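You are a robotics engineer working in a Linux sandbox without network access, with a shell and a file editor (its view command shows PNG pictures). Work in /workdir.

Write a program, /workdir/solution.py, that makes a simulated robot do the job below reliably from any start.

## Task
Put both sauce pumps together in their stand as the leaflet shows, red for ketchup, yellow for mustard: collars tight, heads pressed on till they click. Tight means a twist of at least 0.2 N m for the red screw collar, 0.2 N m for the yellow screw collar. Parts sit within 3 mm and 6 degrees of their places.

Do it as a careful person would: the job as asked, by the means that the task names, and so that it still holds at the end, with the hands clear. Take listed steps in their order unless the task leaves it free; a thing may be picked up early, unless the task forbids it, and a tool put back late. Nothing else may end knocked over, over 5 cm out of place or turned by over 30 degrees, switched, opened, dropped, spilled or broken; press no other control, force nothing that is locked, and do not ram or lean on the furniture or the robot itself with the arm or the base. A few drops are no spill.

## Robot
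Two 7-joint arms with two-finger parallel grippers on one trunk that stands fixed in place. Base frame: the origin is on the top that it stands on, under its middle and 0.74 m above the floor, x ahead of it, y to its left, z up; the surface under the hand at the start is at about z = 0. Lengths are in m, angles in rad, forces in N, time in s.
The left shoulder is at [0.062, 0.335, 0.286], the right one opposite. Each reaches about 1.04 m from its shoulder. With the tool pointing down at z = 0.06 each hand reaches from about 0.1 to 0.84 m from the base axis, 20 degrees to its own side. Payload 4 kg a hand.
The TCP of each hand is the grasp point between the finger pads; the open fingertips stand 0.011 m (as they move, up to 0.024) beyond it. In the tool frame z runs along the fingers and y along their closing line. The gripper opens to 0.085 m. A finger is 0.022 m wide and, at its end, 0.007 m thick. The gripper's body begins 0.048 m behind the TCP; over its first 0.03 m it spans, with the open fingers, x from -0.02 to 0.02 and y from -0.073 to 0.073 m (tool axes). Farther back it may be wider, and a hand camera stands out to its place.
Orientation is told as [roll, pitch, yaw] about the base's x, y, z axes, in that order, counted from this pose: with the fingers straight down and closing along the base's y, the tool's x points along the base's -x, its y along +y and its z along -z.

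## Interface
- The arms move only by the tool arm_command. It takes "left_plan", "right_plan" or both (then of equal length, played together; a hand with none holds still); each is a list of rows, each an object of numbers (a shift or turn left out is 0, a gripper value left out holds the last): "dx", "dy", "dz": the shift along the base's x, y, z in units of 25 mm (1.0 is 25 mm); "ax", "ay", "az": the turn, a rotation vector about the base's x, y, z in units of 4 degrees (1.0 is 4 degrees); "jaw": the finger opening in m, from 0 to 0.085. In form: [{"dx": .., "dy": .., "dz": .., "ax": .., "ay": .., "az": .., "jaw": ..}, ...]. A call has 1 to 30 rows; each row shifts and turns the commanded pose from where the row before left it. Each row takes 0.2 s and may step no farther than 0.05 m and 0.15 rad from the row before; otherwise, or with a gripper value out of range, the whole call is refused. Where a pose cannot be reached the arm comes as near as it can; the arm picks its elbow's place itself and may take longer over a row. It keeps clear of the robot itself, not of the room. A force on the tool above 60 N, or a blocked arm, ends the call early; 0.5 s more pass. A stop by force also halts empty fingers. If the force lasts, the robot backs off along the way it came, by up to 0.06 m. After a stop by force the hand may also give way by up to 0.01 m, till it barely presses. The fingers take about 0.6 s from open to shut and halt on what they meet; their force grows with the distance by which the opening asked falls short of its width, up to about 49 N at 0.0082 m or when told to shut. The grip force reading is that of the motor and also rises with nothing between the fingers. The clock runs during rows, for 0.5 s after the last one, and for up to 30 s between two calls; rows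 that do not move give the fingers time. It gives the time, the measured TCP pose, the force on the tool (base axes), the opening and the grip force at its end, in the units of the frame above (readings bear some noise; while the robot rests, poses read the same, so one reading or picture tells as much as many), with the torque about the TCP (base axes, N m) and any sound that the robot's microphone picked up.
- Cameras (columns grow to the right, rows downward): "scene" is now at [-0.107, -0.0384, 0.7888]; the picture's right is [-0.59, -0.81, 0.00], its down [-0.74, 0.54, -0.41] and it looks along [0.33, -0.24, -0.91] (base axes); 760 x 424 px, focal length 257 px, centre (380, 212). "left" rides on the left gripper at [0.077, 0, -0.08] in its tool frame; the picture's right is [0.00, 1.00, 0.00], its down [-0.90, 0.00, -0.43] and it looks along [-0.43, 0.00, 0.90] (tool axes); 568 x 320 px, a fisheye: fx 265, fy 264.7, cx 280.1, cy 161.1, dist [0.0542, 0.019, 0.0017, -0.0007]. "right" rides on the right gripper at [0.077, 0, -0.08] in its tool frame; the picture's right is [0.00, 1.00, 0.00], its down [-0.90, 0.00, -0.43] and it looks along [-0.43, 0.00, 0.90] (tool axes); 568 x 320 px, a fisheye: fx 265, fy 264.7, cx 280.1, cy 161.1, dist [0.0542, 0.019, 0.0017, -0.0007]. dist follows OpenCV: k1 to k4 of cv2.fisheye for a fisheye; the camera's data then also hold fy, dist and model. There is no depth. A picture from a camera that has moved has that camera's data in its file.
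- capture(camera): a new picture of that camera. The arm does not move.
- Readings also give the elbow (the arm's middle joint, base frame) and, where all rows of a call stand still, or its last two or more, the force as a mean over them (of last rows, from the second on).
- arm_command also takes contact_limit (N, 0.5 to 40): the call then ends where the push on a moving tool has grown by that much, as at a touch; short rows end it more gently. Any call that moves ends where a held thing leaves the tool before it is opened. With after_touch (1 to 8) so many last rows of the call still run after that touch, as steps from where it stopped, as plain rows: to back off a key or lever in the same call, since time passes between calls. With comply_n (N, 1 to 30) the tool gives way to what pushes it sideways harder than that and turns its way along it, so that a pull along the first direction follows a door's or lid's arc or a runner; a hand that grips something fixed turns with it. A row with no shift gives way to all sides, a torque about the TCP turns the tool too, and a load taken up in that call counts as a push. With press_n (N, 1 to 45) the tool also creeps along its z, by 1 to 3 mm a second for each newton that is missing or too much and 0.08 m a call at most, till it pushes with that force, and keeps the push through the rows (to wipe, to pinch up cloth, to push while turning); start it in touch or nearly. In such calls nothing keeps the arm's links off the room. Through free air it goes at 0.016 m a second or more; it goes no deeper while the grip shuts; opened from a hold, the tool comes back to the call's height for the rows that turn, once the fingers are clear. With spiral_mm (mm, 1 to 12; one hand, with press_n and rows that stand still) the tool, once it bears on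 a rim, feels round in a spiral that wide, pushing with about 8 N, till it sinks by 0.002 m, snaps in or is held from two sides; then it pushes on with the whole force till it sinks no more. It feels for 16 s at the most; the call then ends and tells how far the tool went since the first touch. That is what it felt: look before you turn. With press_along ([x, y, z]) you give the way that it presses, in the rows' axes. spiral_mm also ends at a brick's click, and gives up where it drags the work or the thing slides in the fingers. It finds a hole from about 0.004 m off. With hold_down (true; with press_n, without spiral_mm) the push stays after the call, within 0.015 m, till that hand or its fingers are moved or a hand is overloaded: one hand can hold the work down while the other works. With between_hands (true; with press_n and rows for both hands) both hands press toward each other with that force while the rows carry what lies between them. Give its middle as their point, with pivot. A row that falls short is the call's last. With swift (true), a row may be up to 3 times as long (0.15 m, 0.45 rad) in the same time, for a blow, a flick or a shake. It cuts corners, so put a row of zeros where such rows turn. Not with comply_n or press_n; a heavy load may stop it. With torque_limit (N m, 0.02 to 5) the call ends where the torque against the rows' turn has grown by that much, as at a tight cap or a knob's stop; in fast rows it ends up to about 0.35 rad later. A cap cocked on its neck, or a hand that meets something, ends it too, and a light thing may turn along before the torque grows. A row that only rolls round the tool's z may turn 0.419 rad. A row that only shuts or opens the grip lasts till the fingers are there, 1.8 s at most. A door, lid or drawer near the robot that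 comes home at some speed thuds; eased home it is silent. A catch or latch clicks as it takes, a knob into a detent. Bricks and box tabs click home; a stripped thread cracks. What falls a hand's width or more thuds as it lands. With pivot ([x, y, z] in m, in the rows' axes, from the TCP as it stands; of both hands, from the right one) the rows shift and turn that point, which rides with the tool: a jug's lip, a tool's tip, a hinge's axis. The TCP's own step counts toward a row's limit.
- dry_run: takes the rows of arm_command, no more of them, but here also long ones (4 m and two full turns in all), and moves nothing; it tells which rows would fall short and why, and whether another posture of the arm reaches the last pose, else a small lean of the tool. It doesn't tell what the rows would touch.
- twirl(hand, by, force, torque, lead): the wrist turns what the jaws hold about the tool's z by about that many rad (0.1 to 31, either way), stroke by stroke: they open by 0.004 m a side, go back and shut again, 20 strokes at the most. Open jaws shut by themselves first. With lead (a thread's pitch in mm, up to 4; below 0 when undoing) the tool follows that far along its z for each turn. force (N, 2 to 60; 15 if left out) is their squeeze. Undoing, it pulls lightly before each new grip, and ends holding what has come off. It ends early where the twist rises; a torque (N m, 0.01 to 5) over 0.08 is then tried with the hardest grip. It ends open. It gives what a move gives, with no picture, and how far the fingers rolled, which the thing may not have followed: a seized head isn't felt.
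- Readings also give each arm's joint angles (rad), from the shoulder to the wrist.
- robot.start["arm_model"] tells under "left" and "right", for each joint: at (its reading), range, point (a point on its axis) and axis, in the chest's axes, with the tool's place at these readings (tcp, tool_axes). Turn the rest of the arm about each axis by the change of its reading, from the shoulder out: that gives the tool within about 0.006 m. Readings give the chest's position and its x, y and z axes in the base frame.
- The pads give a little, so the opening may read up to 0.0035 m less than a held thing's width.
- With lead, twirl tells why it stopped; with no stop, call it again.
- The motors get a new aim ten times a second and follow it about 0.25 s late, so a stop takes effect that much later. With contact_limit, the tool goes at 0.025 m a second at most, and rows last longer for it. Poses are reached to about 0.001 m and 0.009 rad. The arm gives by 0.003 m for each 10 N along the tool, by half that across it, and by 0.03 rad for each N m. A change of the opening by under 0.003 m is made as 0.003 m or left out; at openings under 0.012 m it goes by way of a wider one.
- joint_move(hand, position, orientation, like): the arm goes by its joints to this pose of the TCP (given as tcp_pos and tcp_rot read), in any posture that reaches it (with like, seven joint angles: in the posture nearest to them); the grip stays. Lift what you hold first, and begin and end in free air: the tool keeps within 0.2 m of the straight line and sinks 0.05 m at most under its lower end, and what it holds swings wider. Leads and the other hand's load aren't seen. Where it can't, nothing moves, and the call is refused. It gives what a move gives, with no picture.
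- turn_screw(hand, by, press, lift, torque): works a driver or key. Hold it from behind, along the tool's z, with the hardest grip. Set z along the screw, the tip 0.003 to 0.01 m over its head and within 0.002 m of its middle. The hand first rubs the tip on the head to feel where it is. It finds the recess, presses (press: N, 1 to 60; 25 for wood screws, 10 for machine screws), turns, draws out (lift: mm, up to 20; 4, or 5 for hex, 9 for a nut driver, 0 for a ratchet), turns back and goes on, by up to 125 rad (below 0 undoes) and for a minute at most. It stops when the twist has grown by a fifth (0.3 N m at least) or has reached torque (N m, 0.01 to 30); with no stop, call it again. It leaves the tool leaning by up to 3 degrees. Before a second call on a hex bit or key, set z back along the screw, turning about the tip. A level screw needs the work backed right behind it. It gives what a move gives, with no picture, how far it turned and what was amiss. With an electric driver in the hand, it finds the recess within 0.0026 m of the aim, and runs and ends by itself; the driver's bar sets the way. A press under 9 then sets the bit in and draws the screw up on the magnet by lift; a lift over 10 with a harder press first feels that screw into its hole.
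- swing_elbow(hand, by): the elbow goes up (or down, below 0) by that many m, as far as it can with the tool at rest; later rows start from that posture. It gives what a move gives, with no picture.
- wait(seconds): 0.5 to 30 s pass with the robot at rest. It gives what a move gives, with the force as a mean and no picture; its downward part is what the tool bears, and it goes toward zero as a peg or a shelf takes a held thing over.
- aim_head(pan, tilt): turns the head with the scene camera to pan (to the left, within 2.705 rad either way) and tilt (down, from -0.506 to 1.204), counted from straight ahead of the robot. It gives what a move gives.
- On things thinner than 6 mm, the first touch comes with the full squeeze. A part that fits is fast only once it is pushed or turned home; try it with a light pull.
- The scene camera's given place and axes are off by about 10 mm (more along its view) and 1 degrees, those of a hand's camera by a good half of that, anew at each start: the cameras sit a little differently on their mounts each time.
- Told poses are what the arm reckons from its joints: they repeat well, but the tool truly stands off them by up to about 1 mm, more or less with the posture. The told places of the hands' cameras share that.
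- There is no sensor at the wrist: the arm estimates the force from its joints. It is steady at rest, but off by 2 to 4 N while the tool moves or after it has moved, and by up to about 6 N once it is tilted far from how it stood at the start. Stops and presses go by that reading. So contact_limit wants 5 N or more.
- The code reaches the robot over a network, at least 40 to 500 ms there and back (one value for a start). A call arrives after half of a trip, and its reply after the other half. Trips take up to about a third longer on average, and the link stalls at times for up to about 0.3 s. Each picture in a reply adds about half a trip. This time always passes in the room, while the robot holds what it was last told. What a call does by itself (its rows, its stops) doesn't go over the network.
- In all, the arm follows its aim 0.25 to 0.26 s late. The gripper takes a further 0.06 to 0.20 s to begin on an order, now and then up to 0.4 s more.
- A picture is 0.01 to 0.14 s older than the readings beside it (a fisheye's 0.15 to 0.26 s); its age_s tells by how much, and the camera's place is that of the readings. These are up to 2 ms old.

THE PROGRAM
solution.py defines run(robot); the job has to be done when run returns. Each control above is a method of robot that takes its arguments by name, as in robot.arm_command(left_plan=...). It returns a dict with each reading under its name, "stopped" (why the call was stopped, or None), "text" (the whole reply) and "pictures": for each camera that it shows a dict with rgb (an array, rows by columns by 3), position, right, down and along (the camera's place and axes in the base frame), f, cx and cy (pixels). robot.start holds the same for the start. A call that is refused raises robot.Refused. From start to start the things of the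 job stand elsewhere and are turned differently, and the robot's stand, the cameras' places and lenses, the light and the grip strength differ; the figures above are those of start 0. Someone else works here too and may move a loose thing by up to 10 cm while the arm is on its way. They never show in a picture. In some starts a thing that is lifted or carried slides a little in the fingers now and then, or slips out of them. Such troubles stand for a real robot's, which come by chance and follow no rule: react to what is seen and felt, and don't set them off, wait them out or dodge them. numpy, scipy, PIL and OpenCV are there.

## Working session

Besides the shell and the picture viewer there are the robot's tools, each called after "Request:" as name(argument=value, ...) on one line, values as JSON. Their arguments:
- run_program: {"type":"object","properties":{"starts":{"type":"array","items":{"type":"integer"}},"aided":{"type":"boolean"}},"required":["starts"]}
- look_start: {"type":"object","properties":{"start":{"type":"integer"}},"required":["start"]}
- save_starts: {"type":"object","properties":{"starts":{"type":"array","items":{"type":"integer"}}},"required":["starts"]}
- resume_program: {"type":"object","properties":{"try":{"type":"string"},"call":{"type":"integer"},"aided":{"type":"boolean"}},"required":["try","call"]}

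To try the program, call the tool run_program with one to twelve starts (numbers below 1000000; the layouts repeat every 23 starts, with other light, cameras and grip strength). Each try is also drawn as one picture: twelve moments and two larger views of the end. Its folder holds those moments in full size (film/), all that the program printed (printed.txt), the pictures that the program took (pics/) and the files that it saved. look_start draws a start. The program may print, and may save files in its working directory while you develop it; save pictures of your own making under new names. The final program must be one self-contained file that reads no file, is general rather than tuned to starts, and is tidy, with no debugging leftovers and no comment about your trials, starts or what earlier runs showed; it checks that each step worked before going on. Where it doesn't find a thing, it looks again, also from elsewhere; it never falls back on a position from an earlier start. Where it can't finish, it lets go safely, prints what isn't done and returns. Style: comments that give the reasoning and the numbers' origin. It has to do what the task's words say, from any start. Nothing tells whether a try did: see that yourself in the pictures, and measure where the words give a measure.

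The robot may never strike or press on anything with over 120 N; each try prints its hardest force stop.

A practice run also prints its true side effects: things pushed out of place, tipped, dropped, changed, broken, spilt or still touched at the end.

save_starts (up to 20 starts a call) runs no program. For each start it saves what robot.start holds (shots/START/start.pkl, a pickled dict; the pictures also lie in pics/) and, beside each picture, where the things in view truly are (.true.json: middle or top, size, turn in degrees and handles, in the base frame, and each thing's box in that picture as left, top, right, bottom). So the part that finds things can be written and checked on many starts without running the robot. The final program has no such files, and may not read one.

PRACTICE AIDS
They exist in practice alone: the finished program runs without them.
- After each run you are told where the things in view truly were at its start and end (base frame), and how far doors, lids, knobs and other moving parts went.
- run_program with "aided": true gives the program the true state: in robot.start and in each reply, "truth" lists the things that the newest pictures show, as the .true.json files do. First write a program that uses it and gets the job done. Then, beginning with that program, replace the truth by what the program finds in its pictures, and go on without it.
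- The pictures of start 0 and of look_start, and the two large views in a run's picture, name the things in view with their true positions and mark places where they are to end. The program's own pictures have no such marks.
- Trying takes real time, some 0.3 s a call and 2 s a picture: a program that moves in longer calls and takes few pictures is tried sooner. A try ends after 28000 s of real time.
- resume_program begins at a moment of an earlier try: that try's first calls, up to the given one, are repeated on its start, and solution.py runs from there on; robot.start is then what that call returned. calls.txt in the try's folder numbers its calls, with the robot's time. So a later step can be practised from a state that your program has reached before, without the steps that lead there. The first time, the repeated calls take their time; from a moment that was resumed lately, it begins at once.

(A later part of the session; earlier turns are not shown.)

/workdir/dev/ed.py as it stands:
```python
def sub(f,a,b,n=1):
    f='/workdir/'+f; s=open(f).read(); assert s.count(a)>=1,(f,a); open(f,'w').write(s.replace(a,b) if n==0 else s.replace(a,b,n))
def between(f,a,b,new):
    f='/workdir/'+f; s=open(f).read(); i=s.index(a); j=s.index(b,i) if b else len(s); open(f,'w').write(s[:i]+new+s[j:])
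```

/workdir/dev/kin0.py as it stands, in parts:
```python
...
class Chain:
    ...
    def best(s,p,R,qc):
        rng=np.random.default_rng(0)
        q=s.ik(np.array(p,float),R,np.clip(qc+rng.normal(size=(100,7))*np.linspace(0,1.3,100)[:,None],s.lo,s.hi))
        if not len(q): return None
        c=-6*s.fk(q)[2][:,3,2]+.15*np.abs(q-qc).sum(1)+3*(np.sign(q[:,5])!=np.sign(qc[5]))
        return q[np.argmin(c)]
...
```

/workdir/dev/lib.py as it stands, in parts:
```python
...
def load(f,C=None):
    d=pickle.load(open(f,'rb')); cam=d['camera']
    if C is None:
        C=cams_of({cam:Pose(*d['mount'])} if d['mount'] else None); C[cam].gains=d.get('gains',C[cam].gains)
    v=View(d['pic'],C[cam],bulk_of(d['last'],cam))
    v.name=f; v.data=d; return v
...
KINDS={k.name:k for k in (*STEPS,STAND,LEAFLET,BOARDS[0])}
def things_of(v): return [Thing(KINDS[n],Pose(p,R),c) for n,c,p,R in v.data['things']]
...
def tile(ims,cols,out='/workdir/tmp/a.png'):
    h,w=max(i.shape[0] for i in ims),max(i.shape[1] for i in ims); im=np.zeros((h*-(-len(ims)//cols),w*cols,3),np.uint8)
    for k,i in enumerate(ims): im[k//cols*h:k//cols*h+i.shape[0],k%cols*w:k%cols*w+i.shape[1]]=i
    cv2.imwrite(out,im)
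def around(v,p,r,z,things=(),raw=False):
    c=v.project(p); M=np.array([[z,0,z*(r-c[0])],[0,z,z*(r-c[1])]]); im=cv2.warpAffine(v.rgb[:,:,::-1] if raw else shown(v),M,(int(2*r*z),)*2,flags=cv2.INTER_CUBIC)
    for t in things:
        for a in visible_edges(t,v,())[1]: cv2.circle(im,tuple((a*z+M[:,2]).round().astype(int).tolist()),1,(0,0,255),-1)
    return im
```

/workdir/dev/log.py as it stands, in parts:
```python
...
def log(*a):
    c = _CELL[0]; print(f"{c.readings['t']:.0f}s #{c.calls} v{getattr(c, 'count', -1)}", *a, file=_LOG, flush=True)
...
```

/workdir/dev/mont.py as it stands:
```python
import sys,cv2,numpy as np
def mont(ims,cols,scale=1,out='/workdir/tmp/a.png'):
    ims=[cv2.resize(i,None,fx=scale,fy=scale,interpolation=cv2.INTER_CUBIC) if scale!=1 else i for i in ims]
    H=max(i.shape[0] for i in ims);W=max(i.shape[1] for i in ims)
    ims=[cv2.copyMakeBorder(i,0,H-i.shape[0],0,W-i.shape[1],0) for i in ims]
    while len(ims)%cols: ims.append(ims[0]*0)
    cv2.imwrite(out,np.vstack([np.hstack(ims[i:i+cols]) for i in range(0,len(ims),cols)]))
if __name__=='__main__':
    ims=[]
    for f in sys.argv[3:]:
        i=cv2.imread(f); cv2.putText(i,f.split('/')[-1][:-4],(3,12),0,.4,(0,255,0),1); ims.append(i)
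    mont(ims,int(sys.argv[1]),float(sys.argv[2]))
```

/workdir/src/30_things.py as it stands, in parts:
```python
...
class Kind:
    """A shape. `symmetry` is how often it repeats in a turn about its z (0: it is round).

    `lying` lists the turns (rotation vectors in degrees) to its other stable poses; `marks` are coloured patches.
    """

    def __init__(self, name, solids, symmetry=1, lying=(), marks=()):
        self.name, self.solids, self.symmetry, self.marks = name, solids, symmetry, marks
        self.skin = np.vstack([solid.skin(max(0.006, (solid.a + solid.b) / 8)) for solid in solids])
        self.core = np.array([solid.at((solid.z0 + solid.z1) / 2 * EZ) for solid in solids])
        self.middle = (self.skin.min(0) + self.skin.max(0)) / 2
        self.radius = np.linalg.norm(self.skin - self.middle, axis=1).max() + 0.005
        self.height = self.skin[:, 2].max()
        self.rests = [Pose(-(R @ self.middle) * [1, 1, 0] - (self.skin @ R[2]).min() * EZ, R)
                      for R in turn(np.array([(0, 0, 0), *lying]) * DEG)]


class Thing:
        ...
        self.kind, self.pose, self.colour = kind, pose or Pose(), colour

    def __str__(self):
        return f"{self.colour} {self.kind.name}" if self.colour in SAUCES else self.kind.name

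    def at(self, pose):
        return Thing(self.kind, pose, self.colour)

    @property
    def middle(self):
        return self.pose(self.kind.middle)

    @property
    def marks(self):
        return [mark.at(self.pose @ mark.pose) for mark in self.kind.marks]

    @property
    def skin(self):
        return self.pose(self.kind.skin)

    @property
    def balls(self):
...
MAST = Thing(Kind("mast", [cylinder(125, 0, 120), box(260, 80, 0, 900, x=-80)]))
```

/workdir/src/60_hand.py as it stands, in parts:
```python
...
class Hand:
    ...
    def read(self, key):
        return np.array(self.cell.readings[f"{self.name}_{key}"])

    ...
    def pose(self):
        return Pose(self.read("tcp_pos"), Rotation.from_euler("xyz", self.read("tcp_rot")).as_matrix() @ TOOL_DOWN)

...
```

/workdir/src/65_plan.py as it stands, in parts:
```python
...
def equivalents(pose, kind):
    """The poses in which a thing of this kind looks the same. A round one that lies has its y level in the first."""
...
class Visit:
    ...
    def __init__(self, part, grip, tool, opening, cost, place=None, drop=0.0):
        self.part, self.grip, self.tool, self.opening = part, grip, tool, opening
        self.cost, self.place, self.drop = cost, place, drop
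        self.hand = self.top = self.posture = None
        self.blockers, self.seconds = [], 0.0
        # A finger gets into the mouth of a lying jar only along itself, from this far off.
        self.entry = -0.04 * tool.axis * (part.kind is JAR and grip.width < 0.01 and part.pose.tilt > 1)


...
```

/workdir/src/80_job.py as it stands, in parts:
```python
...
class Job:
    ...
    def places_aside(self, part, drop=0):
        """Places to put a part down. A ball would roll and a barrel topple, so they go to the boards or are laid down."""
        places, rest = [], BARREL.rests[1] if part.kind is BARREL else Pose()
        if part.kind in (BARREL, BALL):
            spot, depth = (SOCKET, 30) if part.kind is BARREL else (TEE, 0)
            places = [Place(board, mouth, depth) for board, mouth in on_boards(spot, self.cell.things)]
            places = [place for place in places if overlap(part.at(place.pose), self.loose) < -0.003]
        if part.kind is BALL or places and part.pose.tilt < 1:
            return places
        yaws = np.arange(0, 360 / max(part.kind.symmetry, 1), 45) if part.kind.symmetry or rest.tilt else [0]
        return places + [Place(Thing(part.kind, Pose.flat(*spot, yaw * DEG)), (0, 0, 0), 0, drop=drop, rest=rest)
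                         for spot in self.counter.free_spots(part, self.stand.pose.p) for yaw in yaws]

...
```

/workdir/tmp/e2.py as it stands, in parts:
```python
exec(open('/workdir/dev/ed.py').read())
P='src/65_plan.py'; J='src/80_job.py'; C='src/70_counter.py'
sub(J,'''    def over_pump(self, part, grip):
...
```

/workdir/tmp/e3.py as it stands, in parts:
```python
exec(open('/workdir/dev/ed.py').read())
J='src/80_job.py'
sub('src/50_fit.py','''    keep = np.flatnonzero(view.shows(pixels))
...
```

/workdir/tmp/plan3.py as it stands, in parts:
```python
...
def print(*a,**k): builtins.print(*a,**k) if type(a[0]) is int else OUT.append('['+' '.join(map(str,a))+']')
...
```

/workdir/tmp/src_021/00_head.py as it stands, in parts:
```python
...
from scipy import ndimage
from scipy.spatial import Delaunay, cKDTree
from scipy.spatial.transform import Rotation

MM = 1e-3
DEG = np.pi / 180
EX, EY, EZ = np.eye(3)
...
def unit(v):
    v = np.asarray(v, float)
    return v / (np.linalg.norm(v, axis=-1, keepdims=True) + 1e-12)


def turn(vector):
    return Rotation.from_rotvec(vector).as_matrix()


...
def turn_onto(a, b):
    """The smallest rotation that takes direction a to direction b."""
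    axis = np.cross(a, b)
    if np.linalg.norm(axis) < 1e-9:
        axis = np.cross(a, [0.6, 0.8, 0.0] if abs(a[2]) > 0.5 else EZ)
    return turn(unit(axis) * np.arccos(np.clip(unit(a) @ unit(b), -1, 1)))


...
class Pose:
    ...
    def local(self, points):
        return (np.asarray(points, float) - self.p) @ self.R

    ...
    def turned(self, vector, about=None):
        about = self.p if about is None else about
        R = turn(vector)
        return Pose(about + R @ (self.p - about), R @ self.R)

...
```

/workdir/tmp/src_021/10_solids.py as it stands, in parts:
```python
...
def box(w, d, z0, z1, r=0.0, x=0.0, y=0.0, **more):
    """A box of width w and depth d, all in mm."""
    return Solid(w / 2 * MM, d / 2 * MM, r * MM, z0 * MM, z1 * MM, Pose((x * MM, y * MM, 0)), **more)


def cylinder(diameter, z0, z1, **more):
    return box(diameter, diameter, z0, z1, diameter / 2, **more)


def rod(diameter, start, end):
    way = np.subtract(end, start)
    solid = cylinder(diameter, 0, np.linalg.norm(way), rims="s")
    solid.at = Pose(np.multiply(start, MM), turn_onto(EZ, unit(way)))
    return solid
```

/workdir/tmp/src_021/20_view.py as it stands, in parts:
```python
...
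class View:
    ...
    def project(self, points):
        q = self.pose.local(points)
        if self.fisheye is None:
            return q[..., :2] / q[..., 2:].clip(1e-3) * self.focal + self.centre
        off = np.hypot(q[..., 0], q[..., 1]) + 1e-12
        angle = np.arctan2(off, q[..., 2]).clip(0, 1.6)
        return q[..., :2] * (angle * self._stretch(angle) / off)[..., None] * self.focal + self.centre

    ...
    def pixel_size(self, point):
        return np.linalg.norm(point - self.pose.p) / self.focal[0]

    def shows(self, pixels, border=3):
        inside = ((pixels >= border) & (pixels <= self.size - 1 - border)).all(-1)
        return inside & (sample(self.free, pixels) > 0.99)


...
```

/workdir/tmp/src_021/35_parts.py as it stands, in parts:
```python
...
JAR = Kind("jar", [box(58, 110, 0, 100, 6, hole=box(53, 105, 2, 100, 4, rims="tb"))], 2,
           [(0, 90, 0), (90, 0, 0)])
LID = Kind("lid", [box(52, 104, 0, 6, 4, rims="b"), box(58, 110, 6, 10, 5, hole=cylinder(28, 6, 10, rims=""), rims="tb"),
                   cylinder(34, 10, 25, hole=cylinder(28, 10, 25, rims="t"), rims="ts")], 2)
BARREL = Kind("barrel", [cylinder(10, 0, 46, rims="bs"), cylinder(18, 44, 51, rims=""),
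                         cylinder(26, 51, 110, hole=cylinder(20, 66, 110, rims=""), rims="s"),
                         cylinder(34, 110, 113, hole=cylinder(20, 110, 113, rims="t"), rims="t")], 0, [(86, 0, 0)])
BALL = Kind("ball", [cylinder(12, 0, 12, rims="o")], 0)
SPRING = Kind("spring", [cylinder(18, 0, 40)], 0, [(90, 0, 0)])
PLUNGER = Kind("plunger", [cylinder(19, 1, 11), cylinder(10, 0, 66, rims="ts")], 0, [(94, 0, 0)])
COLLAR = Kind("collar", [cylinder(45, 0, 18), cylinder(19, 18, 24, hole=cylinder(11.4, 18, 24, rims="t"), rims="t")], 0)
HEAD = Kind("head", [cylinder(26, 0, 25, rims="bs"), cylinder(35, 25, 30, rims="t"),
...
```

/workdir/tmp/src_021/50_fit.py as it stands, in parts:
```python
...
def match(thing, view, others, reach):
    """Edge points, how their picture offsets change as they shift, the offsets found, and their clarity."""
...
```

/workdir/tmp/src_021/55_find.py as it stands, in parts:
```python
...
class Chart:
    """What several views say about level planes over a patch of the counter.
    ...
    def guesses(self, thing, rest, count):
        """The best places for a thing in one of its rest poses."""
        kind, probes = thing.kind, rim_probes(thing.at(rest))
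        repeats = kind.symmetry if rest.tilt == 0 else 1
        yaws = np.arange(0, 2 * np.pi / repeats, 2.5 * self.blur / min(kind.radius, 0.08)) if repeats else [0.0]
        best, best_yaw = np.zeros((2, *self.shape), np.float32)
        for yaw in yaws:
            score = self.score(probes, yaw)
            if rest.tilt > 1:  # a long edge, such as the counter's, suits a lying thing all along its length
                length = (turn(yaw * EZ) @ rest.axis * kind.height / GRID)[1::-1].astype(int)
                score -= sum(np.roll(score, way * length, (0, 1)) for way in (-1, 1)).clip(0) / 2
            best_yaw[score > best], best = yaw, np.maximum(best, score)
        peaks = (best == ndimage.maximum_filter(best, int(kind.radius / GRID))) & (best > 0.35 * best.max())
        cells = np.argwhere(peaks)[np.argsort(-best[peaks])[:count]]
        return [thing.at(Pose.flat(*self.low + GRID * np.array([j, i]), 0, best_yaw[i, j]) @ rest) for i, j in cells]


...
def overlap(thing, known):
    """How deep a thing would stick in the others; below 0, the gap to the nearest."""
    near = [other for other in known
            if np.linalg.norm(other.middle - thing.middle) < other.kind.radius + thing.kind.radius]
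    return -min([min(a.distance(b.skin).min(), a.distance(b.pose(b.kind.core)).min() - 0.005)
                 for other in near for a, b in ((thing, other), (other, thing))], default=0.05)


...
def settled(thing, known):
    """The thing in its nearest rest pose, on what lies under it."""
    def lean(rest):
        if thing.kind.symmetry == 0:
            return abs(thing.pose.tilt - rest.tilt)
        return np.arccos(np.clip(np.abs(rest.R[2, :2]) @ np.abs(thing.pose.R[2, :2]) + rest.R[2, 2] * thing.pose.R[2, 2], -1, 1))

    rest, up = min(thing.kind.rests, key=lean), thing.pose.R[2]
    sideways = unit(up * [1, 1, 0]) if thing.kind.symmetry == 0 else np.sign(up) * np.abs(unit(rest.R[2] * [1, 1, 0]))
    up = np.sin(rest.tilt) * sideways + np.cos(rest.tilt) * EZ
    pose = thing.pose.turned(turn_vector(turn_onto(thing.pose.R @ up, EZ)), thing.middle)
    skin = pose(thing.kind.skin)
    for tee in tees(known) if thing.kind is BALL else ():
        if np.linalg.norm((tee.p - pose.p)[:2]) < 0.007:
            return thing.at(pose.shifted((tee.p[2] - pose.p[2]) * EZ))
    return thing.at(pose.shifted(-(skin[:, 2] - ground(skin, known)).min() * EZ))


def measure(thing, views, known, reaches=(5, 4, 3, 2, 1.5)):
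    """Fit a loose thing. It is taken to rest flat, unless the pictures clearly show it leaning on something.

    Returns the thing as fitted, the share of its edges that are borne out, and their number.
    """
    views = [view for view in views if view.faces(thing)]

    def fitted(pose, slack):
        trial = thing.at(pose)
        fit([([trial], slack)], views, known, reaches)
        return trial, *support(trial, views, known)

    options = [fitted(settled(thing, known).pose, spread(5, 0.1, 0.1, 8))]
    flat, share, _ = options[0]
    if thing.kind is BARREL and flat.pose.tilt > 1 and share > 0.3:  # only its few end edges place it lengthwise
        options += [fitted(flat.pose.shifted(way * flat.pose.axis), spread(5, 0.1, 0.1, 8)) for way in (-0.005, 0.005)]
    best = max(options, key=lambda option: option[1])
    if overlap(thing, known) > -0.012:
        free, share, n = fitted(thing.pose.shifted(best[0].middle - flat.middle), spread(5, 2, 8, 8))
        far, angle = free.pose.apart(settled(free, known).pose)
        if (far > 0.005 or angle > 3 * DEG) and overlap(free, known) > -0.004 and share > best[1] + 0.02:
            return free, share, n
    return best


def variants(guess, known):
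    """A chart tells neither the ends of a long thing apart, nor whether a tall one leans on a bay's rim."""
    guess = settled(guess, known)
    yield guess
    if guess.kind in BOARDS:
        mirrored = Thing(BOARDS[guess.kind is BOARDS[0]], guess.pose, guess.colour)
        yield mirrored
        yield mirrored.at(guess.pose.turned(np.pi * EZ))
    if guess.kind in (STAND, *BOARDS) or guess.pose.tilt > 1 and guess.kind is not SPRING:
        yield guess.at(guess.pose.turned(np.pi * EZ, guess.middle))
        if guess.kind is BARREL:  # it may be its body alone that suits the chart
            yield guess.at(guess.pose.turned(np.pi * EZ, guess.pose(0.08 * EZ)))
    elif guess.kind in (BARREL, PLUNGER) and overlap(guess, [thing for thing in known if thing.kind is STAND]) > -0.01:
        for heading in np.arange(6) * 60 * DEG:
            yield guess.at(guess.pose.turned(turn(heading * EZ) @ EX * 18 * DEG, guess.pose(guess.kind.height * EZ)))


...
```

```bash
cd /workdir; cat > tmp/odd2.py <<'E'
exec(open('/workdir/dev/lib.py').read())
ims=[]
def show(run,lo,hi,p,n,r=0.04):
    vs=[load(f'/workdir/runs/021_start{run}/v{k:03d}.pkl') for k in range(lo,hi+1)]
    p=np.array(p); vs=[v for v in vs if v.shows(v.project(p[None]),20)[0] and v.pose.local(p)[2]>0 and not v.data['holds']]
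    vs.sort(key=lambda v:np.linalg.norm(v.pose.p-p))
    for v in vs[:n]:
        rr=r/v.pixel_size(p); ims.append(around(v,p,rr,140/rr)); print(v.name,np.linalg.norm(v.pose.p-p))
show(138,131,139,(.386,-.085,.012),2); show(143,135,141,(.617,-.129,.012),2)
show(138,157,293,(.298,-.187,.013),2,.08)
show(141,180,223,(.602,.061,.015),2,.06); show(139,280,374,(.637,.004,.012),2,.06); show(145,172,278,(.426,.297,.012),2,.06)
tile(ims,4)
E
python tmp/odd2.py
```

```text
/workdir/runs/021_start138/v139.pkl 0.11651932577257175
/workdir/runs/021_start138/v138.pkl 0.13619873634182111
/workdir/runs/021_start143/v141.pkl 0.1333094548090272
/workdir/runs/021_start143/v140.pkl 0.15278773463194897
/workdir/runs/021_start138/v205.pkl 0.3120202565660208
/workdir/runs/021_start138/v228.pkl 0.318127205756032
/workdir/runs/021_start141/v216.pkl 0.10363481564762846
/workdir/runs/021_start141/v223.pkl 0.10927068966738543
/workdir/runs/021_start139/v350.pkl 0.16980971961483718
/workdir/runs/021_start139/v349.pkl 0.2740583604734983
/workdir/runs/021_start145/v178.pkl 0.14977305075696246
/workdir/runs/021_start145/v177.pkl 0.16586218171895917
```

View /workdir/tmp/a.png

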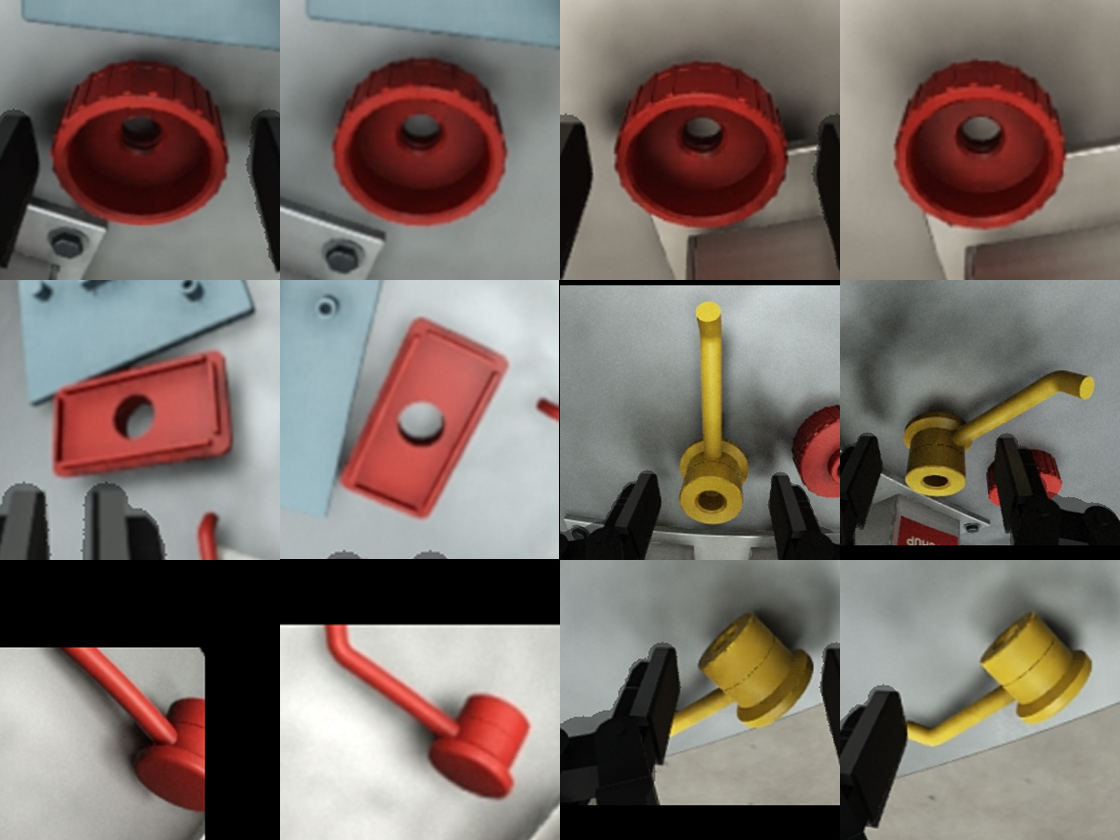

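```bash
cd /workdir; cat src/10_solids.py; sed -n 1,100p src/20_view.py; cat tmp/det.py dev/par.sh
```

```text
# ---------------------------------------------------------------- solids

SLABS = np.transpose([EX, EY, EZ, EX + EY, EX - EY])  # the normals of a bevelled box's pairs of faces


class Solid:
    """A prism along its z with half widths a, b and corner radius r; a = b = r is a cylinder.

    `hole` is a solid cut out of it. `rims` names the outlines that show as edges in a
    picture: t(op), b(ottom), s(ides), or o for the outline of a sphere.
    """

    def __init__(self, a, b, r, z0, z1, at=None, hole=None, rims="tbs"):
        self.a, self.b, self.r, self.z0, self.z1 = a, b, r, z0, z1
        self.at, self.hole, self.rims = at or Pose(), hole, rims
        self.round = r >= max(a, b)

    def _distance(self, q):
        dx, dy = np.abs(q[..., 0]) - self.a + self.r, np.abs(q[..., 1]) - self.b + self.r
        side = np.hypot(dx.clip(0), dy.clip(0)) + np.maximum(dx, dy).clip(None, 0) - self.r
        dz = np.maximum(self.z0 - q[..., 2], q[..., 2] - self.z1)
        return np.hypot(side.clip(0), dz.clip(0)) + np.maximum(side, dz).clip(None, 0)

    def distance(self, points):
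        """Signed distance to the material; an open hole is taken to run on beyond its mouth."""
        q = self.at.local(points)
        d = self._distance(q)
        if self.hole:
            h = self.hole
            bore = Solid(h.a, h.b, h.r, h.z0 - (h.z0 <= self.z0), h.z1 + (h.z1 >= self.z1))
            inside = -bore._distance(q)
            d = np.where((d > 0) & (inside > 0), np.hypot(d, inside), np.maximum(d, inside))
        return d

    def _span(self, q, d):
        """Where the rays q + t d enter and leave the prism. Rounded corners count as bevelled."""
        bevel = self.a + self.b - self.r * (not self.round)
        start, way = q @ SLABS, d @ SLABS + 1e-12
        t0 = (np.array([-self.a, -self.b, self.z0, -bevel, -bevel]) - start) / way
        t1 = (np.array([self.a, self.b, self.z1, bevel, bevel]) - start) / way
        enter, leave = np.minimum(t0, t1).max(-1), np.maximum(t0, t1).min(-1)
        if self.round:
            dd = d[..., 0] ** 2 + d[..., 1] ** 2 + 1e-18
            mid = -(q[..., 0] * d[..., 0] + q[..., 1] * d[..., 1]) / dd
            half = np.sqrt((mid ** 2 - (q[..., 0] ** 2 + q[..., 1] ** 2 - self.a ** 2) / dd).clip(0))
            enter, leave = np.maximum(enter, mid - half), np.minimum(leave, mid + half)
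        return enter, leave

    def crossed(self, points, eye):
        """The length of material on the way from each point to the eye."""
        q = self.at.local(points)
        d = self.at.local(eye) - q
        far = np.linalg.norm(d, axis=-1)
        d = d / far[..., None]
        enter, leave = self._span(q, d)
        enter, leave = enter.clip(0), np.minimum(leave, far)
        length = (leave - enter).clip(0) * (self.rims != "o")
        if self.hole:
            h0, h1 = self.hole._span(q, d)
            length = length - (np.minimum(leave, h1) - np.maximum(enter, h0)).clip(0)
        return length

    @functools.lru_cache(maxsize=None)
    def outline(self, step):
        """Points round the cross-section, about `step` apart, and their outward normals, both at z = 0."""
        points, normals = [], []
        a, b = self.a - self.r, self.b - self.r
        for k, (sx, sy) in enumerate(((1, 1), (-1, 1), (-1, -1), (1, -1))):
            n = max(int(1.57 * self.r / step + 0.5), 3 * self.round)
            angle = (k + (np.arange(n) + 0.5) / max(n, 1)) * np.pi / 2
            arc = np.outer(np.cos(angle), EX) + np.outer(np.sin(angle), EY)
            points.append([sx * a, sy * b, 0] + self.r * arc)
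            normals.append(arc)
            n = int(2 * (b if k % 2 else a) / step + 0.37)
            normal, half = (sx * EX, b * EY) if k % 2 else (sy * EY, a * EX)
            points.append(normal * [self.a, self.b, 0] + np.outer((2 * np.arange(n) + 1) / max(n, 1) - 1, half))
            normals.append(np.tile(normal, (n, 1)))
        return np.vstack(points), np.vstack(normals)

    def skin(self, step):
        """Points spread over the outer wall."""
        heights = np.linspace(self.z0, self.z1, int((self.z1 - self.z0) / step) + 2)
        return self.at(np.vstack([self.outline(step)[0] + z * EZ for z in heights]))

    def edges(self, eye, step, is_hole=False):
        """What shows as an edge from the eye: points, tangents, outward normals and whether an end face lies inside."""
        eye = self.at.local(eye)
        ring, normal = self.outline(step)
        around, normal = np.cross(EZ, normal), -normal if is_hole else normal
        found = [(np.zeros((0, 3)), EZ, EZ, False)]
        if "o" in self.rims:
            middle = EZ * (self.z0 + self.z1) / 2
            face = turn_onto(EZ, unit(eye - middle)).T
            found.append((middle + ring @ face, around @ face, normal @ face, False))
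        if "t" in self.rims:
            found.append((ring + self.z1 * EZ, around, normal, eye[2] > self.z1))
        if "b" in self.rims:
            found.append((ring + self.z0 * EZ, around, normal, False))
        if "s" in self.rims:
            n = int((self.z1 - self.z0) / step + 0.37)
            line = np.outer(self.z0 + (self.z1 - self.z0) * (np.arange(n) + 0.5) / max(n, 1), EZ)
            found += [(foot + line, EZ, outward, False) for foot, outward in self._side_lines(eye * [1, 1, 0])]
        found = [(p, np.broadcast_to(t, p.shape), np.broadcast_to(n, p.shape), np.full(len(p), lit))
                 for p, t, n, lit in found]
        if self.hole:
            found.append(self.hole.edges(eye, step, True))
        points, tangents, normals, lit = map(np.concatenate, zip(*found))
        return self.at(points), tangents @ self.at.R.T, normals @ self.at.R.T, lit

    def _side_lines(self, eye):
        """The upright edges: sharp corners, or where the line of sight grazes a rounded one."""
        for sign in np.array([[1, 1, 0], [-1, 1, 0], [-1, -1, 0], [1, -1, 0]]):
            centre = sign * [self.a - self.r, self.b - self.r, 0]
            away = eye - centre
            if self.r == 0:
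                yield centre, unit(sign)
            elif np.linalg.norm(away) > self.r:
                for side in (-1, 1):
                    angle = np.arctan2(away[1], away[0]) + side * np.arccos(self.r / np.linalg.norm(away))
                    normal = np.array([np.cos(angle), np.sin(angle), 0])
                    if (normal * sign)[:2].min() > 0:
                        yield centre + self.r * normal, normal


def box(w, d, z0, z1, r=0.0, x=0.0, y=0.0, **more):
    """A box of width w and depth d, all in mm."""
    return Solid(w / 2 * MM, d / 2 * MM, r * MM, z0 * MM, z1 * MM, Pose((x * MM, y * MM, 0)), **more)


def cylinder(diameter, z0, z1, **more):
    return box(diameter, diameter, z0, z1, diameter / 2, **more)


def rod(diameter, start, end):
    way = np.subtract(end, start)
    solid = cylinder(diameter, 0, np.linalg.norm(way), rims="s")
    solid.at = Pose(np.multiply(start, MM), turn_onto(EZ, unit(way)))
    return solid


# ---------------------------------------------------------------- pictures

class Camera:
    """What is learnt about a camera: how it truly sits, relative to its told pose, and its colour cast."""

    def __init__(self, name):
        self.name, self.mount, self.gains = name, Pose(), np.ones(3, np.float32)


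class View:
    """A picture with its camera, and the robot's bulk at that moment as spheres (rows of x, y, z, radius)."""

    def __init__(self, picture, camera, bulk):
        self.camera, self.rgb, self.bulk = camera, np.asarray(picture["rgb"], np.uint8), bulk
        axes = np.array([picture["right"], picture["down"], picture["along"]]).T
        self.told = Pose(picture["position"], orthonormal(axes))
        self.focal = np.array([picture["f"], picture.get("fy", picture["f"])])
        self.centre = np.array([picture["cx"], picture["cy"]])
        self.fisheye = picture["dist"] if picture.get("model") == "fisheye" else None
        self.size = np.array(self.rgb.shape[1::-1])
        self.develop()

    def develop(self):
        """Apply what is known of the camera, and mask what the robot hides."""
        self.pose = self.told @ self.camera.mount
        self.smooth = cv2.GaussianBlur(self.rgb * self.camera.gains, (0, 0), 0.6)
        self.grey, self.masks = self.smooth.mean(2), {}
        self.free = np.ones(self.rgb.shape[:2], np.float32)
        q = self.pose.local(self.bulk[:, :3])
        far = np.linalg.norm(q, axis=1)
        ahead = (q[:, 2] > 0.2 * far) & (far > 1.3 * self.bulk[:, 3])
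        radii = 1.1 * self.focal[0] * np.arcsin(self.bulk[ahead, 3] / far[ahead]) + 2  # a fisheye widens them
        for pixel, radius in zip(self.project(self.bulk[ahead, :3]).round().astype(int).tolist(), radii):
            cv2.circle(self.free, pixel, int(radius), 0, -1)

    def _stretch(self, angle):
        k, a2 = self.fisheye, angle * angle
        return 1 + a2 * (k[0] + a2 * (k[1] + a2 * (k[2] + a2 * k[3])))

    def project(self, points):
        q = self.pose.local(points)
        if self.fisheye is None:
            return q[..., :2] / q[..., 2:].clip(1e-3) * self.focal + self.centre
        off = np.hypot(q[..., 0], q[..., 1]) + 1e-12
        angle = np.arctan2(off, q[..., 2]).clip(0, 1.6)
        return q[..., :2] * (angle * self._stretch(angle) / off)[..., None] * self.focal + self.centre

    def rays(self, pixels):
        m = (np.asarray(pixels, float) - self.centre) / self.focal
        off = np.linalg.norm(m, axis=-1) + 1e-12
        angle = np.arctan(off)
        if self.fisheye is not None:
            for _ in range(12):
                angle = off / self._stretch(angle)
        return np.concatenate([m * (np.sin(angle) / off)[..., None], np.cos(angle)[..., None]], -1) @ self.pose.R.T

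    def on_level(self, pixels, z):
        """Where the rays of these pixels meet the level z."""
        d = self.rays(pixels)
        return self.pose.p + d * ((z - self.pose.p[2]) / d[..., 2].clip(None, -1e-3))[..., None]

    def glitter(self):
        """A coil of wire has no outline, but its light and dark alternate: steps and single lines drop out of this."""
        wide, narrow = (cv2.getStructuringElement(cv2.MORPH_ELLIPSE, (size, size)) for size in (7, 5))
        swing = cv2.morphologyEx(self.grey, cv2.MORPH_CLOSE, wide) - cv2.morphologyEx(self.grey, cv2.MORPH_OPEN, wide)
        swing = cv2.morphologyEx(swing, cv2.MORPH_OPEN, narrow)
        return np.dstack([cv2.GaussianBlur(100 * np.tanh(swing / 25), (0, 0), 0.8)] * 3)

    def coloured(self, colour):
        if colour not in self.masks:
            mask = self.glitter[..., 0] / 100 if colour == "wire" else has_colour(self.smooth, colour)
            self.masks[colour] = mask.astype(np.float32)
        return self.masks[colour]

    def faces(self, thing):
        """Whether a thing may show in the picture. A coil seen along its axis doesn't glitter."""
        if thing.colour == "wire" and abs(unit(thing.middle - self.pose.p) @ thing.pose.axis) > np.cos(9 * DEG):
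            return False
        q = self.pose.local(thing.middle)
        border = 1.3 * self.focal[0] * thing.kind.radius / np.linalg.norm(q)
        return q[2] > 0 and (np.abs(self.project(thing.middle) - self.size / 2) < self.size / 2 + border).all()

    def pixel_size(self, point):
        return np.linalg.norm(point - self.pose.p) / self.focal[0]

    def shows(self, pixels, border=3):
        inside = ((pixels >= border) & (pixels <= self.size - 1 - border)).all(-1)
        return inside & (sample(self.free, pixels) > 0.99)


def sample(image, pixels):
    """Bilinear look-up of an array of pixel positions."""
    flat = np.asarray(pixels, np.float32).reshape(-1, 2)
    n, width = len(flat), 1024  # cv2.remap takes maps with sides under 32768
    flat = np.concatenate([flat, np.zeros((-n % width or width, 2), np.float32)]).reshape(-1, width, 2)
    values = cv2.remap(image, flat, None, cv2.INTER_LINEAR, borderMode=cv2.BORDER_REPLICATE)
    return values.reshape(-1, *image.shape[2:])[:n].reshape(*np.shape(pixels)[:-1], *image.shape[2:])

exec(open('dev/lib.py').read())
ST=pickle.load(open('tmp/stands.pkl','rb'))
for L in eval(sys.argv[1]):
    vs=cal_views(L); T=truth_all(L,vs)
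    t0=time.time(); known=[MAST]; out=''
    for batch in ([(LEAFLET,None,1)],[(STAND,None,1),(BOARD,'blue',2),(JAR,None,2),(LID,'red',1),(LID,'yellow',1)],[(HEAD,c,1) for c in SAUCES]+[(BARREL,None,2)],[(k,c,1) for k in (COLLAR,PLUNGER) for c in SAUCES],[(SPRING,'wire',2)]):
        ch=Chart(vs,(-.1,-.8),(1.2,.8),known)
        for k,c,n in batch:
            f=identify(ch,Thing(k,None,c),known,n); known+=[t for _,t in f[:n]]
            tr=[t for t in T if t.kind is k and t.colour==c]
            out+=f' {k.name[:3]}'
            for i,(s,x) in enumerate(f[:n+1]):
                d,t=min([(np.linalg.norm((x.middle-(t.middle if t.true_tilt==0 else t.true_centre))),t) for t in tr]+[(9,None)],key=lambda a:a[0])
                ok=t is None or d>.3 and i<n and k in(BOARD,) or d<.009 and abs(x.pose.tilt/DEG-t.true_tilt)<7 and (k.symmetry==0 or abs((x.pose.yaw-t.pose.yaw+np.pi/k.symmetry)%(2*np.pi/k.symmetry)-np.pi/k.symmetry)<.1)
                out+=f'{"/" if i==n else " "}{s*100:.0f}'+('' if ok==(i<n) else f'!({d*1000:.0f},{x.pose.tilt/DEG:.0f}v{t and t.true_tilt})')
            if len(f)<n: out+=' MISS'
    print(L,out,f'{time.time()-t0:.0f}s',flush=True)
#!/bin/bash
# usage: par.sh script  -> runs layouts split over two processes
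export OMP_NUM_THREADS=1 OPENBLAS_NUM_THREADS=1
A=${2:-"range(23)"}
timeout 570 python3 $1 "list($A)[0::2]" > tmp/o1 2>&1 & timeout 570 python3 $1 "list($A)[1::2]" > tmp/o2 2>&1; wait; cat tmp/o1 tmp/o2 | sort -n -s -k1,1
```

```bash
cd /workdir; cat > tmp/e.py <<'E'
exec(open('dev/ed.py').read())
sub('src/00_head.py','''    @property
    def yaw(self):''','''    @property
    def lies(self):
        return abs(self.R[2, 2]) < 0.5

    @property
    def yaw(self):''')
sub('src/00_head.py','''from scipy.spatial import Delaunay, cKDTree
''','''from scipy.spatial import Delaunay, cKDTree
from scipy.spatial.distance import cdist
''')
sub('src/30_things.py','''`lying` lists the turns (rotation vectors in degrees) to its other stable poses; `marks` are coloured patches.''','''`ups` are the directions in it that point up in its other stable poses; `marks` are coloured patches.''')
sub('src/30_things.py','symmetry=1, lying=(), marks=()','symmetry=1, ups=(), marks=()')
sub('src/30_things.py','for R in turn(np.array([(0, 0, 0), *lying]) * DEG)]','for up in (EZ, *ups) for R in [turn_onto(unit(up), EZ)]]')
sub('src/35_parts.py',''' 2,
           [(0, 90, 0), (90, 0, 0)])''',''' 2, [EX, EY])''')
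sub('src/35_parts.py','''rims="t"), rims="ts")], 2)''','''rims="t"), rims="ts")], 2, [-EZ])''')
sub('src/35_parts.py','''box(52, 104, 0, 6, 4, rims="b"), box(58, 110, 6, 10, 5, hole=cylinder(28, 6, 10, rims=""), rims="tb"),
''','''box(52, 104, 0, 6, 4, hole=box(47, 99, 0, 6, rims=""), rims="b"),
                   box(58, 110, 6, 10, 5, hole=cylinder(28, 6, 10, rims="b"), rims="tb"),
''')
sub('src/35_parts.py','0, [(86, 0, 0)])','0, [(0, 1, 0.07)])')
sub('src/35_parts.py','0, [(90, 0, 0)])','0, [EY])')
sub('src/35_parts.py','0, [(94, 0, 0)])','0, [(0, 1, -0.07)])')
between('src/35_parts.py','COLLAR = ','PUMP = ','''COLLAR = Kind("collar", [cylinder(45, 0, 18, hole=cylinder(37, 0, 16, rims="b")),
                         cylinder(19, 18, 24, hole=cylinder(11.4, 18, 24, rims="t"), rims="t")], 0, [EY, -EZ])
HEAD = Kind("head", [cylinder(26, 0, 25, hole=cylinder(11, 0, 12, rims="b"), rims="bs"), cylinder(35, 25, 30, rims="t"),
                     rod(7, (0, -13, 19), (0, -69, 19)), rod(7, (0, -69, 19), (0, -76, 6))],
            1, [(1, 0.14, 0.17), (-1, 0.14, 0.17), -EZ])  # on its side it rests on foot, cap and spout
''')
sub('src/55_find.py','repeats = kind.symmetry if rest.tilt == 0 else 1','repeats = 1 if rest.lies else kind.symmetry')
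sub('src/55_find.py','if rest.tilt > 1:  #','if rest.lies:  #')
between('src/55_find.py','    def lean(rest):','    pose = thing.pose.turned(turn_vector','''    up = thing.pose.R[2]
    if thing.kind.symmetry:
        ups = [pose.R[2] for rest in thing.kind.rests for pose in equivalents(rest, thing.kind)]
    else:
        ups = [np.sin(rest.tilt) * unit(up * [1, 1, 0]) + np.cos(rest.tilt) * EZ for rest in thing.kind.rests]
    up = max(ups, key=up.dot)
''')
sub('src/55_find.py','flat.pose.tilt > 1 and','flat.pose.lies and')
sub('src/55_find.py','or guess.pose.tilt > 1 and','or guess.pose.lies and')
sub('src/65_plan.py','part.pose.tilt > 1)','part.pose.lies)')
sub('src/80_job.py','places and part.pose.tilt < 1:','places and not part.pose.lies:')
E
python tmp/e.py; cat > tmp/odd3.py <<'E'
exec(open('/workdir/dev/lib.py').read())
import re
# replay each recorded nearby search for a coloured part with the new rests
for run in eval(sys.argv[1]):
    r=f'/workdir/runs/021_start{run}'
    if not os.path.exists(r+'/log.txt'): continue
    for l in open(r+'/log.txt'):
        m=re.match(r'\d+s #\d+ v(\d+) gather [123] wanted',l)
        if not m or int(m[1])<32: continue
        k=int(m[1]); vs=[load(f'{r}/v{j:03d}.pkl') for j in range(k-3,k+1)]; known=things_of(vs[-1])
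        if len({v.camera.name for v in vs})>1: continue
        TT={t['name']:t for v in vs for t in v.data['truth'] or [] if t['name'].split()[-1] in ('head','collar','lid','plunger')}
        for n,t in TT.items():
            kind,col=KINDS[n.split()[-1]],n.split()[0]; c=np.array(t['centre'])
            if any(x.kind is kind and x.colour==col for x in known) or c[2]>.05: continue
            seen=sum(v.shows(v.project(c[None]),10)[0] for v in vs)
            if seen<2: continue
            t0=time.time(); ch=Chart(vs,c-.2,c+.2,[MAST,*known]); out=''
            rests=kind.rests
            for rest in rests:
                kind_rests=[rest]; gs=ch.guesses(Thing(kind,None,col),rest,3); best=(0,None)
                for g in gs:
                    for x in variants(g,known):
                        if overlap(x,known)<.009:
                            x,s,nn=measure(x,ch.views,known); best=max(best,(s*nn/(nn+10),x),key=lambda a:a[0])
                if best[1]:
                    x=best[1]; mid=x.pose([0,-.0305 if kind is HEAD else 0,kind.height/2])
                    out+=f' | {x.pose.tilt/DEG:.0f}: {best[0]:.2f} d{np.linalg.norm(mid-c)*1000:.1f}'
            print(run,k,n,'true',t['tilt'],'views',seen,out,f'{time.time()-t0:.0f}s',flush=True)
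E
dev/par.sh tmp/odd3.py "[138,139,141,143,145,147,153,155,159]" | awk '{k=$1 $3 $4 $5 $7; if (c[k]++<3) print}'
```

```text
138 134 red screw collar true 180 views 4  | 0: 0.34 d2.9 | 90: 0.21 d11.9 | 180: 0.83 d1.4 1s
138 160 red screw collar true 106 views 4  | 0: 0.14 d10.1 | 90: 0.32 d1.4 | 180: 0.24 d169.1 1s
138 164 red screw collar true 106 views 4  | 0: 0.18 d166.2 | 90: 0.20 d207.9 | 180: 0.23 d166.4 1s
138 179 red screw collar true 106 views 3  | 0: 0.20 d180.1 | 90: 0.26 d166.8 | 180: 0.26 d169.7 1s
138 255 yellow pump head true 81 views 4  | 0: 0.37 d4.6 | 80: 0.79 d1.8 | 80: 0.37 d8.7 | 180: 0.37 d4.7 1s
138 265 yellow pump head true 180 views 3  | 0: 0.47 d2.7 | 80: 0.46 d6.9 | 80: 0.39 d4.1 | 180: 0.75 d2.4 1s
138 272 yellow pump head true 180 views 4  | 0: 0.41 d4.0 | 80: 0.33 d4.7 | 80: 0.37 d5.7 | 180: 0.67 d0.5 1s
138 279 yellow pump head true 180 views 4  | 0: 0.44 d5.1 | 80: 0.35 d5.9 | 80: 0.37 d5.3 | 180: 0.75 d0.7 1s
139 82 red pump head true 81 views 4  | 7: 0.50 d3.6 | 69: 0.48 d7.2 | 80: 0.83 d0.6 | 168: 0.41 d6.1 2s
139 86 red pump head true 81 views 4  | 11: 0.53 d4.7 | 107: 0.53 d5.6 | 80: 0.88 d1.1 | 166: 0.43 d2.4 3s
139 91 red pump head true 81 views 4  | 0: 0.23 d5.9 | 83: 0.57 d61.2 | 80: 0.84 d1.4 | 180: 0.36 d4.4 1s
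139 187 red screw collar true 0 views 4  | 0: 0.83 d0.7 | 90: 0.18 d11.8 | 180: 0.37 d1.8 0s
141 127 red plunger true 94 views 4  | 0: 0.28 d40.2 | 94: 0.70 d1.0 2s
141 131 red plunger true 94 views 4  | 26: 0.45 d30.5 | 94: 0.81 d0.7 3s
141 135 red plunger true 94 views 4  | 5: 0.32 d35.6 | 94: 0.80 d0.5 1s
141 183 yellow pump head true 180 views 4  | 0: 0.36 d3.5 | 80: 0.39 d5.2 | 80: 0.42 d5.0 | 180: 0.86 d0.8 2s
141 190 yellow pump head true 180 views 4  | 0: 0.38 d2.6 | 80: 0.39 d5.9 | 80: 0.42 d5.0 | 180: 0.86 d1.2 2s
141 199 yellow pump head true 180 views 4  | 0: 0.43 d3.7 | 80: 0.40 d5.0 | 80: 0.37 d4.9 | 180: 0.87 d0.3 3s
143 138 red screw collar true 180 views 4  | 0: 0.68 d6.0 | 87: 0.31 d11.3 | 180: 0.90 d0.7 1s
143 176 red screw collar true 100 views 4  | 0: 0.08 d10.9 | 90: 0.41 d4.2 | 180: 0.09 d10.6 1s
143 180 red screw collar true 100 views 4  | 3: 0.16 d187.5 | 90: 0.35 d4.6 | 180: 0.09 d10.1 1s
143 194 red screw collar true 100 views 2  | 0: 0.13 d11.3 | 90: 0.40 d3.8 | 180: 0.16 d12.6 1s
143 246 yellow pump head true 180 views 4  | 0: 0.53 d3.1 | 80: 0.41 d5.4 | 80: 0.38 d6.5 | 180: 0.89 d1.0 1s
143 254 yellow pump head true 180 views 4  | 0: 0.44 d3.5 | 80: 0.45 d5.1 | 80: 0.45 d5.3 | 180: 0.86 d0.4 1s
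143 262 yellow pump head true 180 views 4  | 0: 0.24 d3.8 | 80: 0.42 d5.6 | 80: 0.37 d5.5 | 180: 0.84 d0.5 1s
145 112 red plunger true 94 views 4  | 0: 0.20 d35.7 | 94: 0.76 d0.9 0s
145 116 red plunger true 94 views 4  | 0: 0.17 d35.2 | 94: 0.72 d0.7 0s
145 120 red plunger true 94 views 4  | 0: 0.18 d35.5 | 94: 0.76 d0.8 0s
145 155 yellow screw collar true 0 views 4  | 0: 0.80 d0.5 | 90: 0.19 d11.9 | 180: 0.31 d0.8 0s
145 175 yellow pump head true 81 views 4  | 0: 0.31 d3.2 | 80: 0.38 d6.2 | 80: 0.82 d1.1 | 180: 0.41 d4.2 1s
145 182 yellow pump head true 81 views 4  | 0: 0.28 d4.2 | 80: 0.35 d59.8 | 80: 0.87 d1.9 | 180: 0.41 d4.5 1s
145 186 yellow pump head true 81 views 4  | 0: 0.32 d6.5 | 80: 0.33 d5.9 | 80: 0.77 d1.6 | 180: 0.39 d4.4 1s
147 80 red jar lid true 0 views 4  | 0: 0.74 d0.9 | 180: 0.32 d1.5 0s
147 87 red jar lid true 0 views 4  | 0: 0.77 d0.8 | 180: 0.35 d2.6 0s
147 154 red pump head true 0 views 4  | 0: 0.86 d1.0 | 80: 0.22 d4.7 | 80: 0.23 d6.1 | 180: 0.25 d3.8 1s
153 137 red plunger true 94 views 4  | 0: 0.15 d35.9 | 94: 0.76 d0.8 0s
153 141 red plunger true 94 views 4  | 0: 0.17 d34.9 | 94: 0.73 d1.0 0s
153 145 red plunger true 94 views 4  | 0: 0.30 d35.2 | 94: 0.74 d1.1 0s
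153 193 yellow pump head true 180 views 4  | 0: 0.37 d3.9 | 80: 0.41 d5.9 | 80: 0.42 d5.5 | 180: 0.83 d0.5 1s
153 200 yellow pump head true 180 views 4  | 0: 0.43 d4.1 | 80: 0.43 d5.1 | 80: 0.41 d5.3 | 180: 0.86 d0.4 1s
153 207 yellow pump head true 180 views 4  | 0: 0.47 d4.1 | 80: 0.53 d5.2 | 80: 0.38 d5.9 | 180: 0.81 d0.1 1s
155 121 red plunger true 94 views 4  | 0: 0.21 d34.7 | 94: 0.76 d1.1 0s
155 179 red pump head true 180 views 4  | 0: 0.40 d4.7 | 80: 0.37 d5.7 | 80: 0.37 d4.7 | 180: 0.86 d0.7 1s
155 186 red pump head true 180 views 4  | 0: 0.48 d1.9 | 80: 0.41 d6.3 | 80: 0.37 d5.8 | 180: 0.86 d1.1 1s
155 193 red pump head true 180 views 4  | 0: 0.35 d3.5 | 80: 0.40 d5.9 | 80: 0.36 d5.4 | 180: 0.88 d0.6 1s
159 50 red jar lid true 0 views 4  | 0: 0.78 d1.2 | 180: 0.30 d1.3 0s
159 301 red pump head true 81 views 4  | 0: 0.18 d3.9 | 80: 0.82 d1.4 | 80: 0.39 d59.9 | 180: 0.40 d4.1 1s
159 305 red pump head true 81 views 4  | 0: 0.32 d3.2 | 80: 0.77 d1.8 | 80: 0.38 d6.0 | 180: 0.33 d5.4 1s
159 319 red pump head true 81 views 3  | 0: 0.31 d6.7 | 80: 0.69 d2.0 | 80: 0.31 d6.2 | 180: 0.28 d8.8 1s
```

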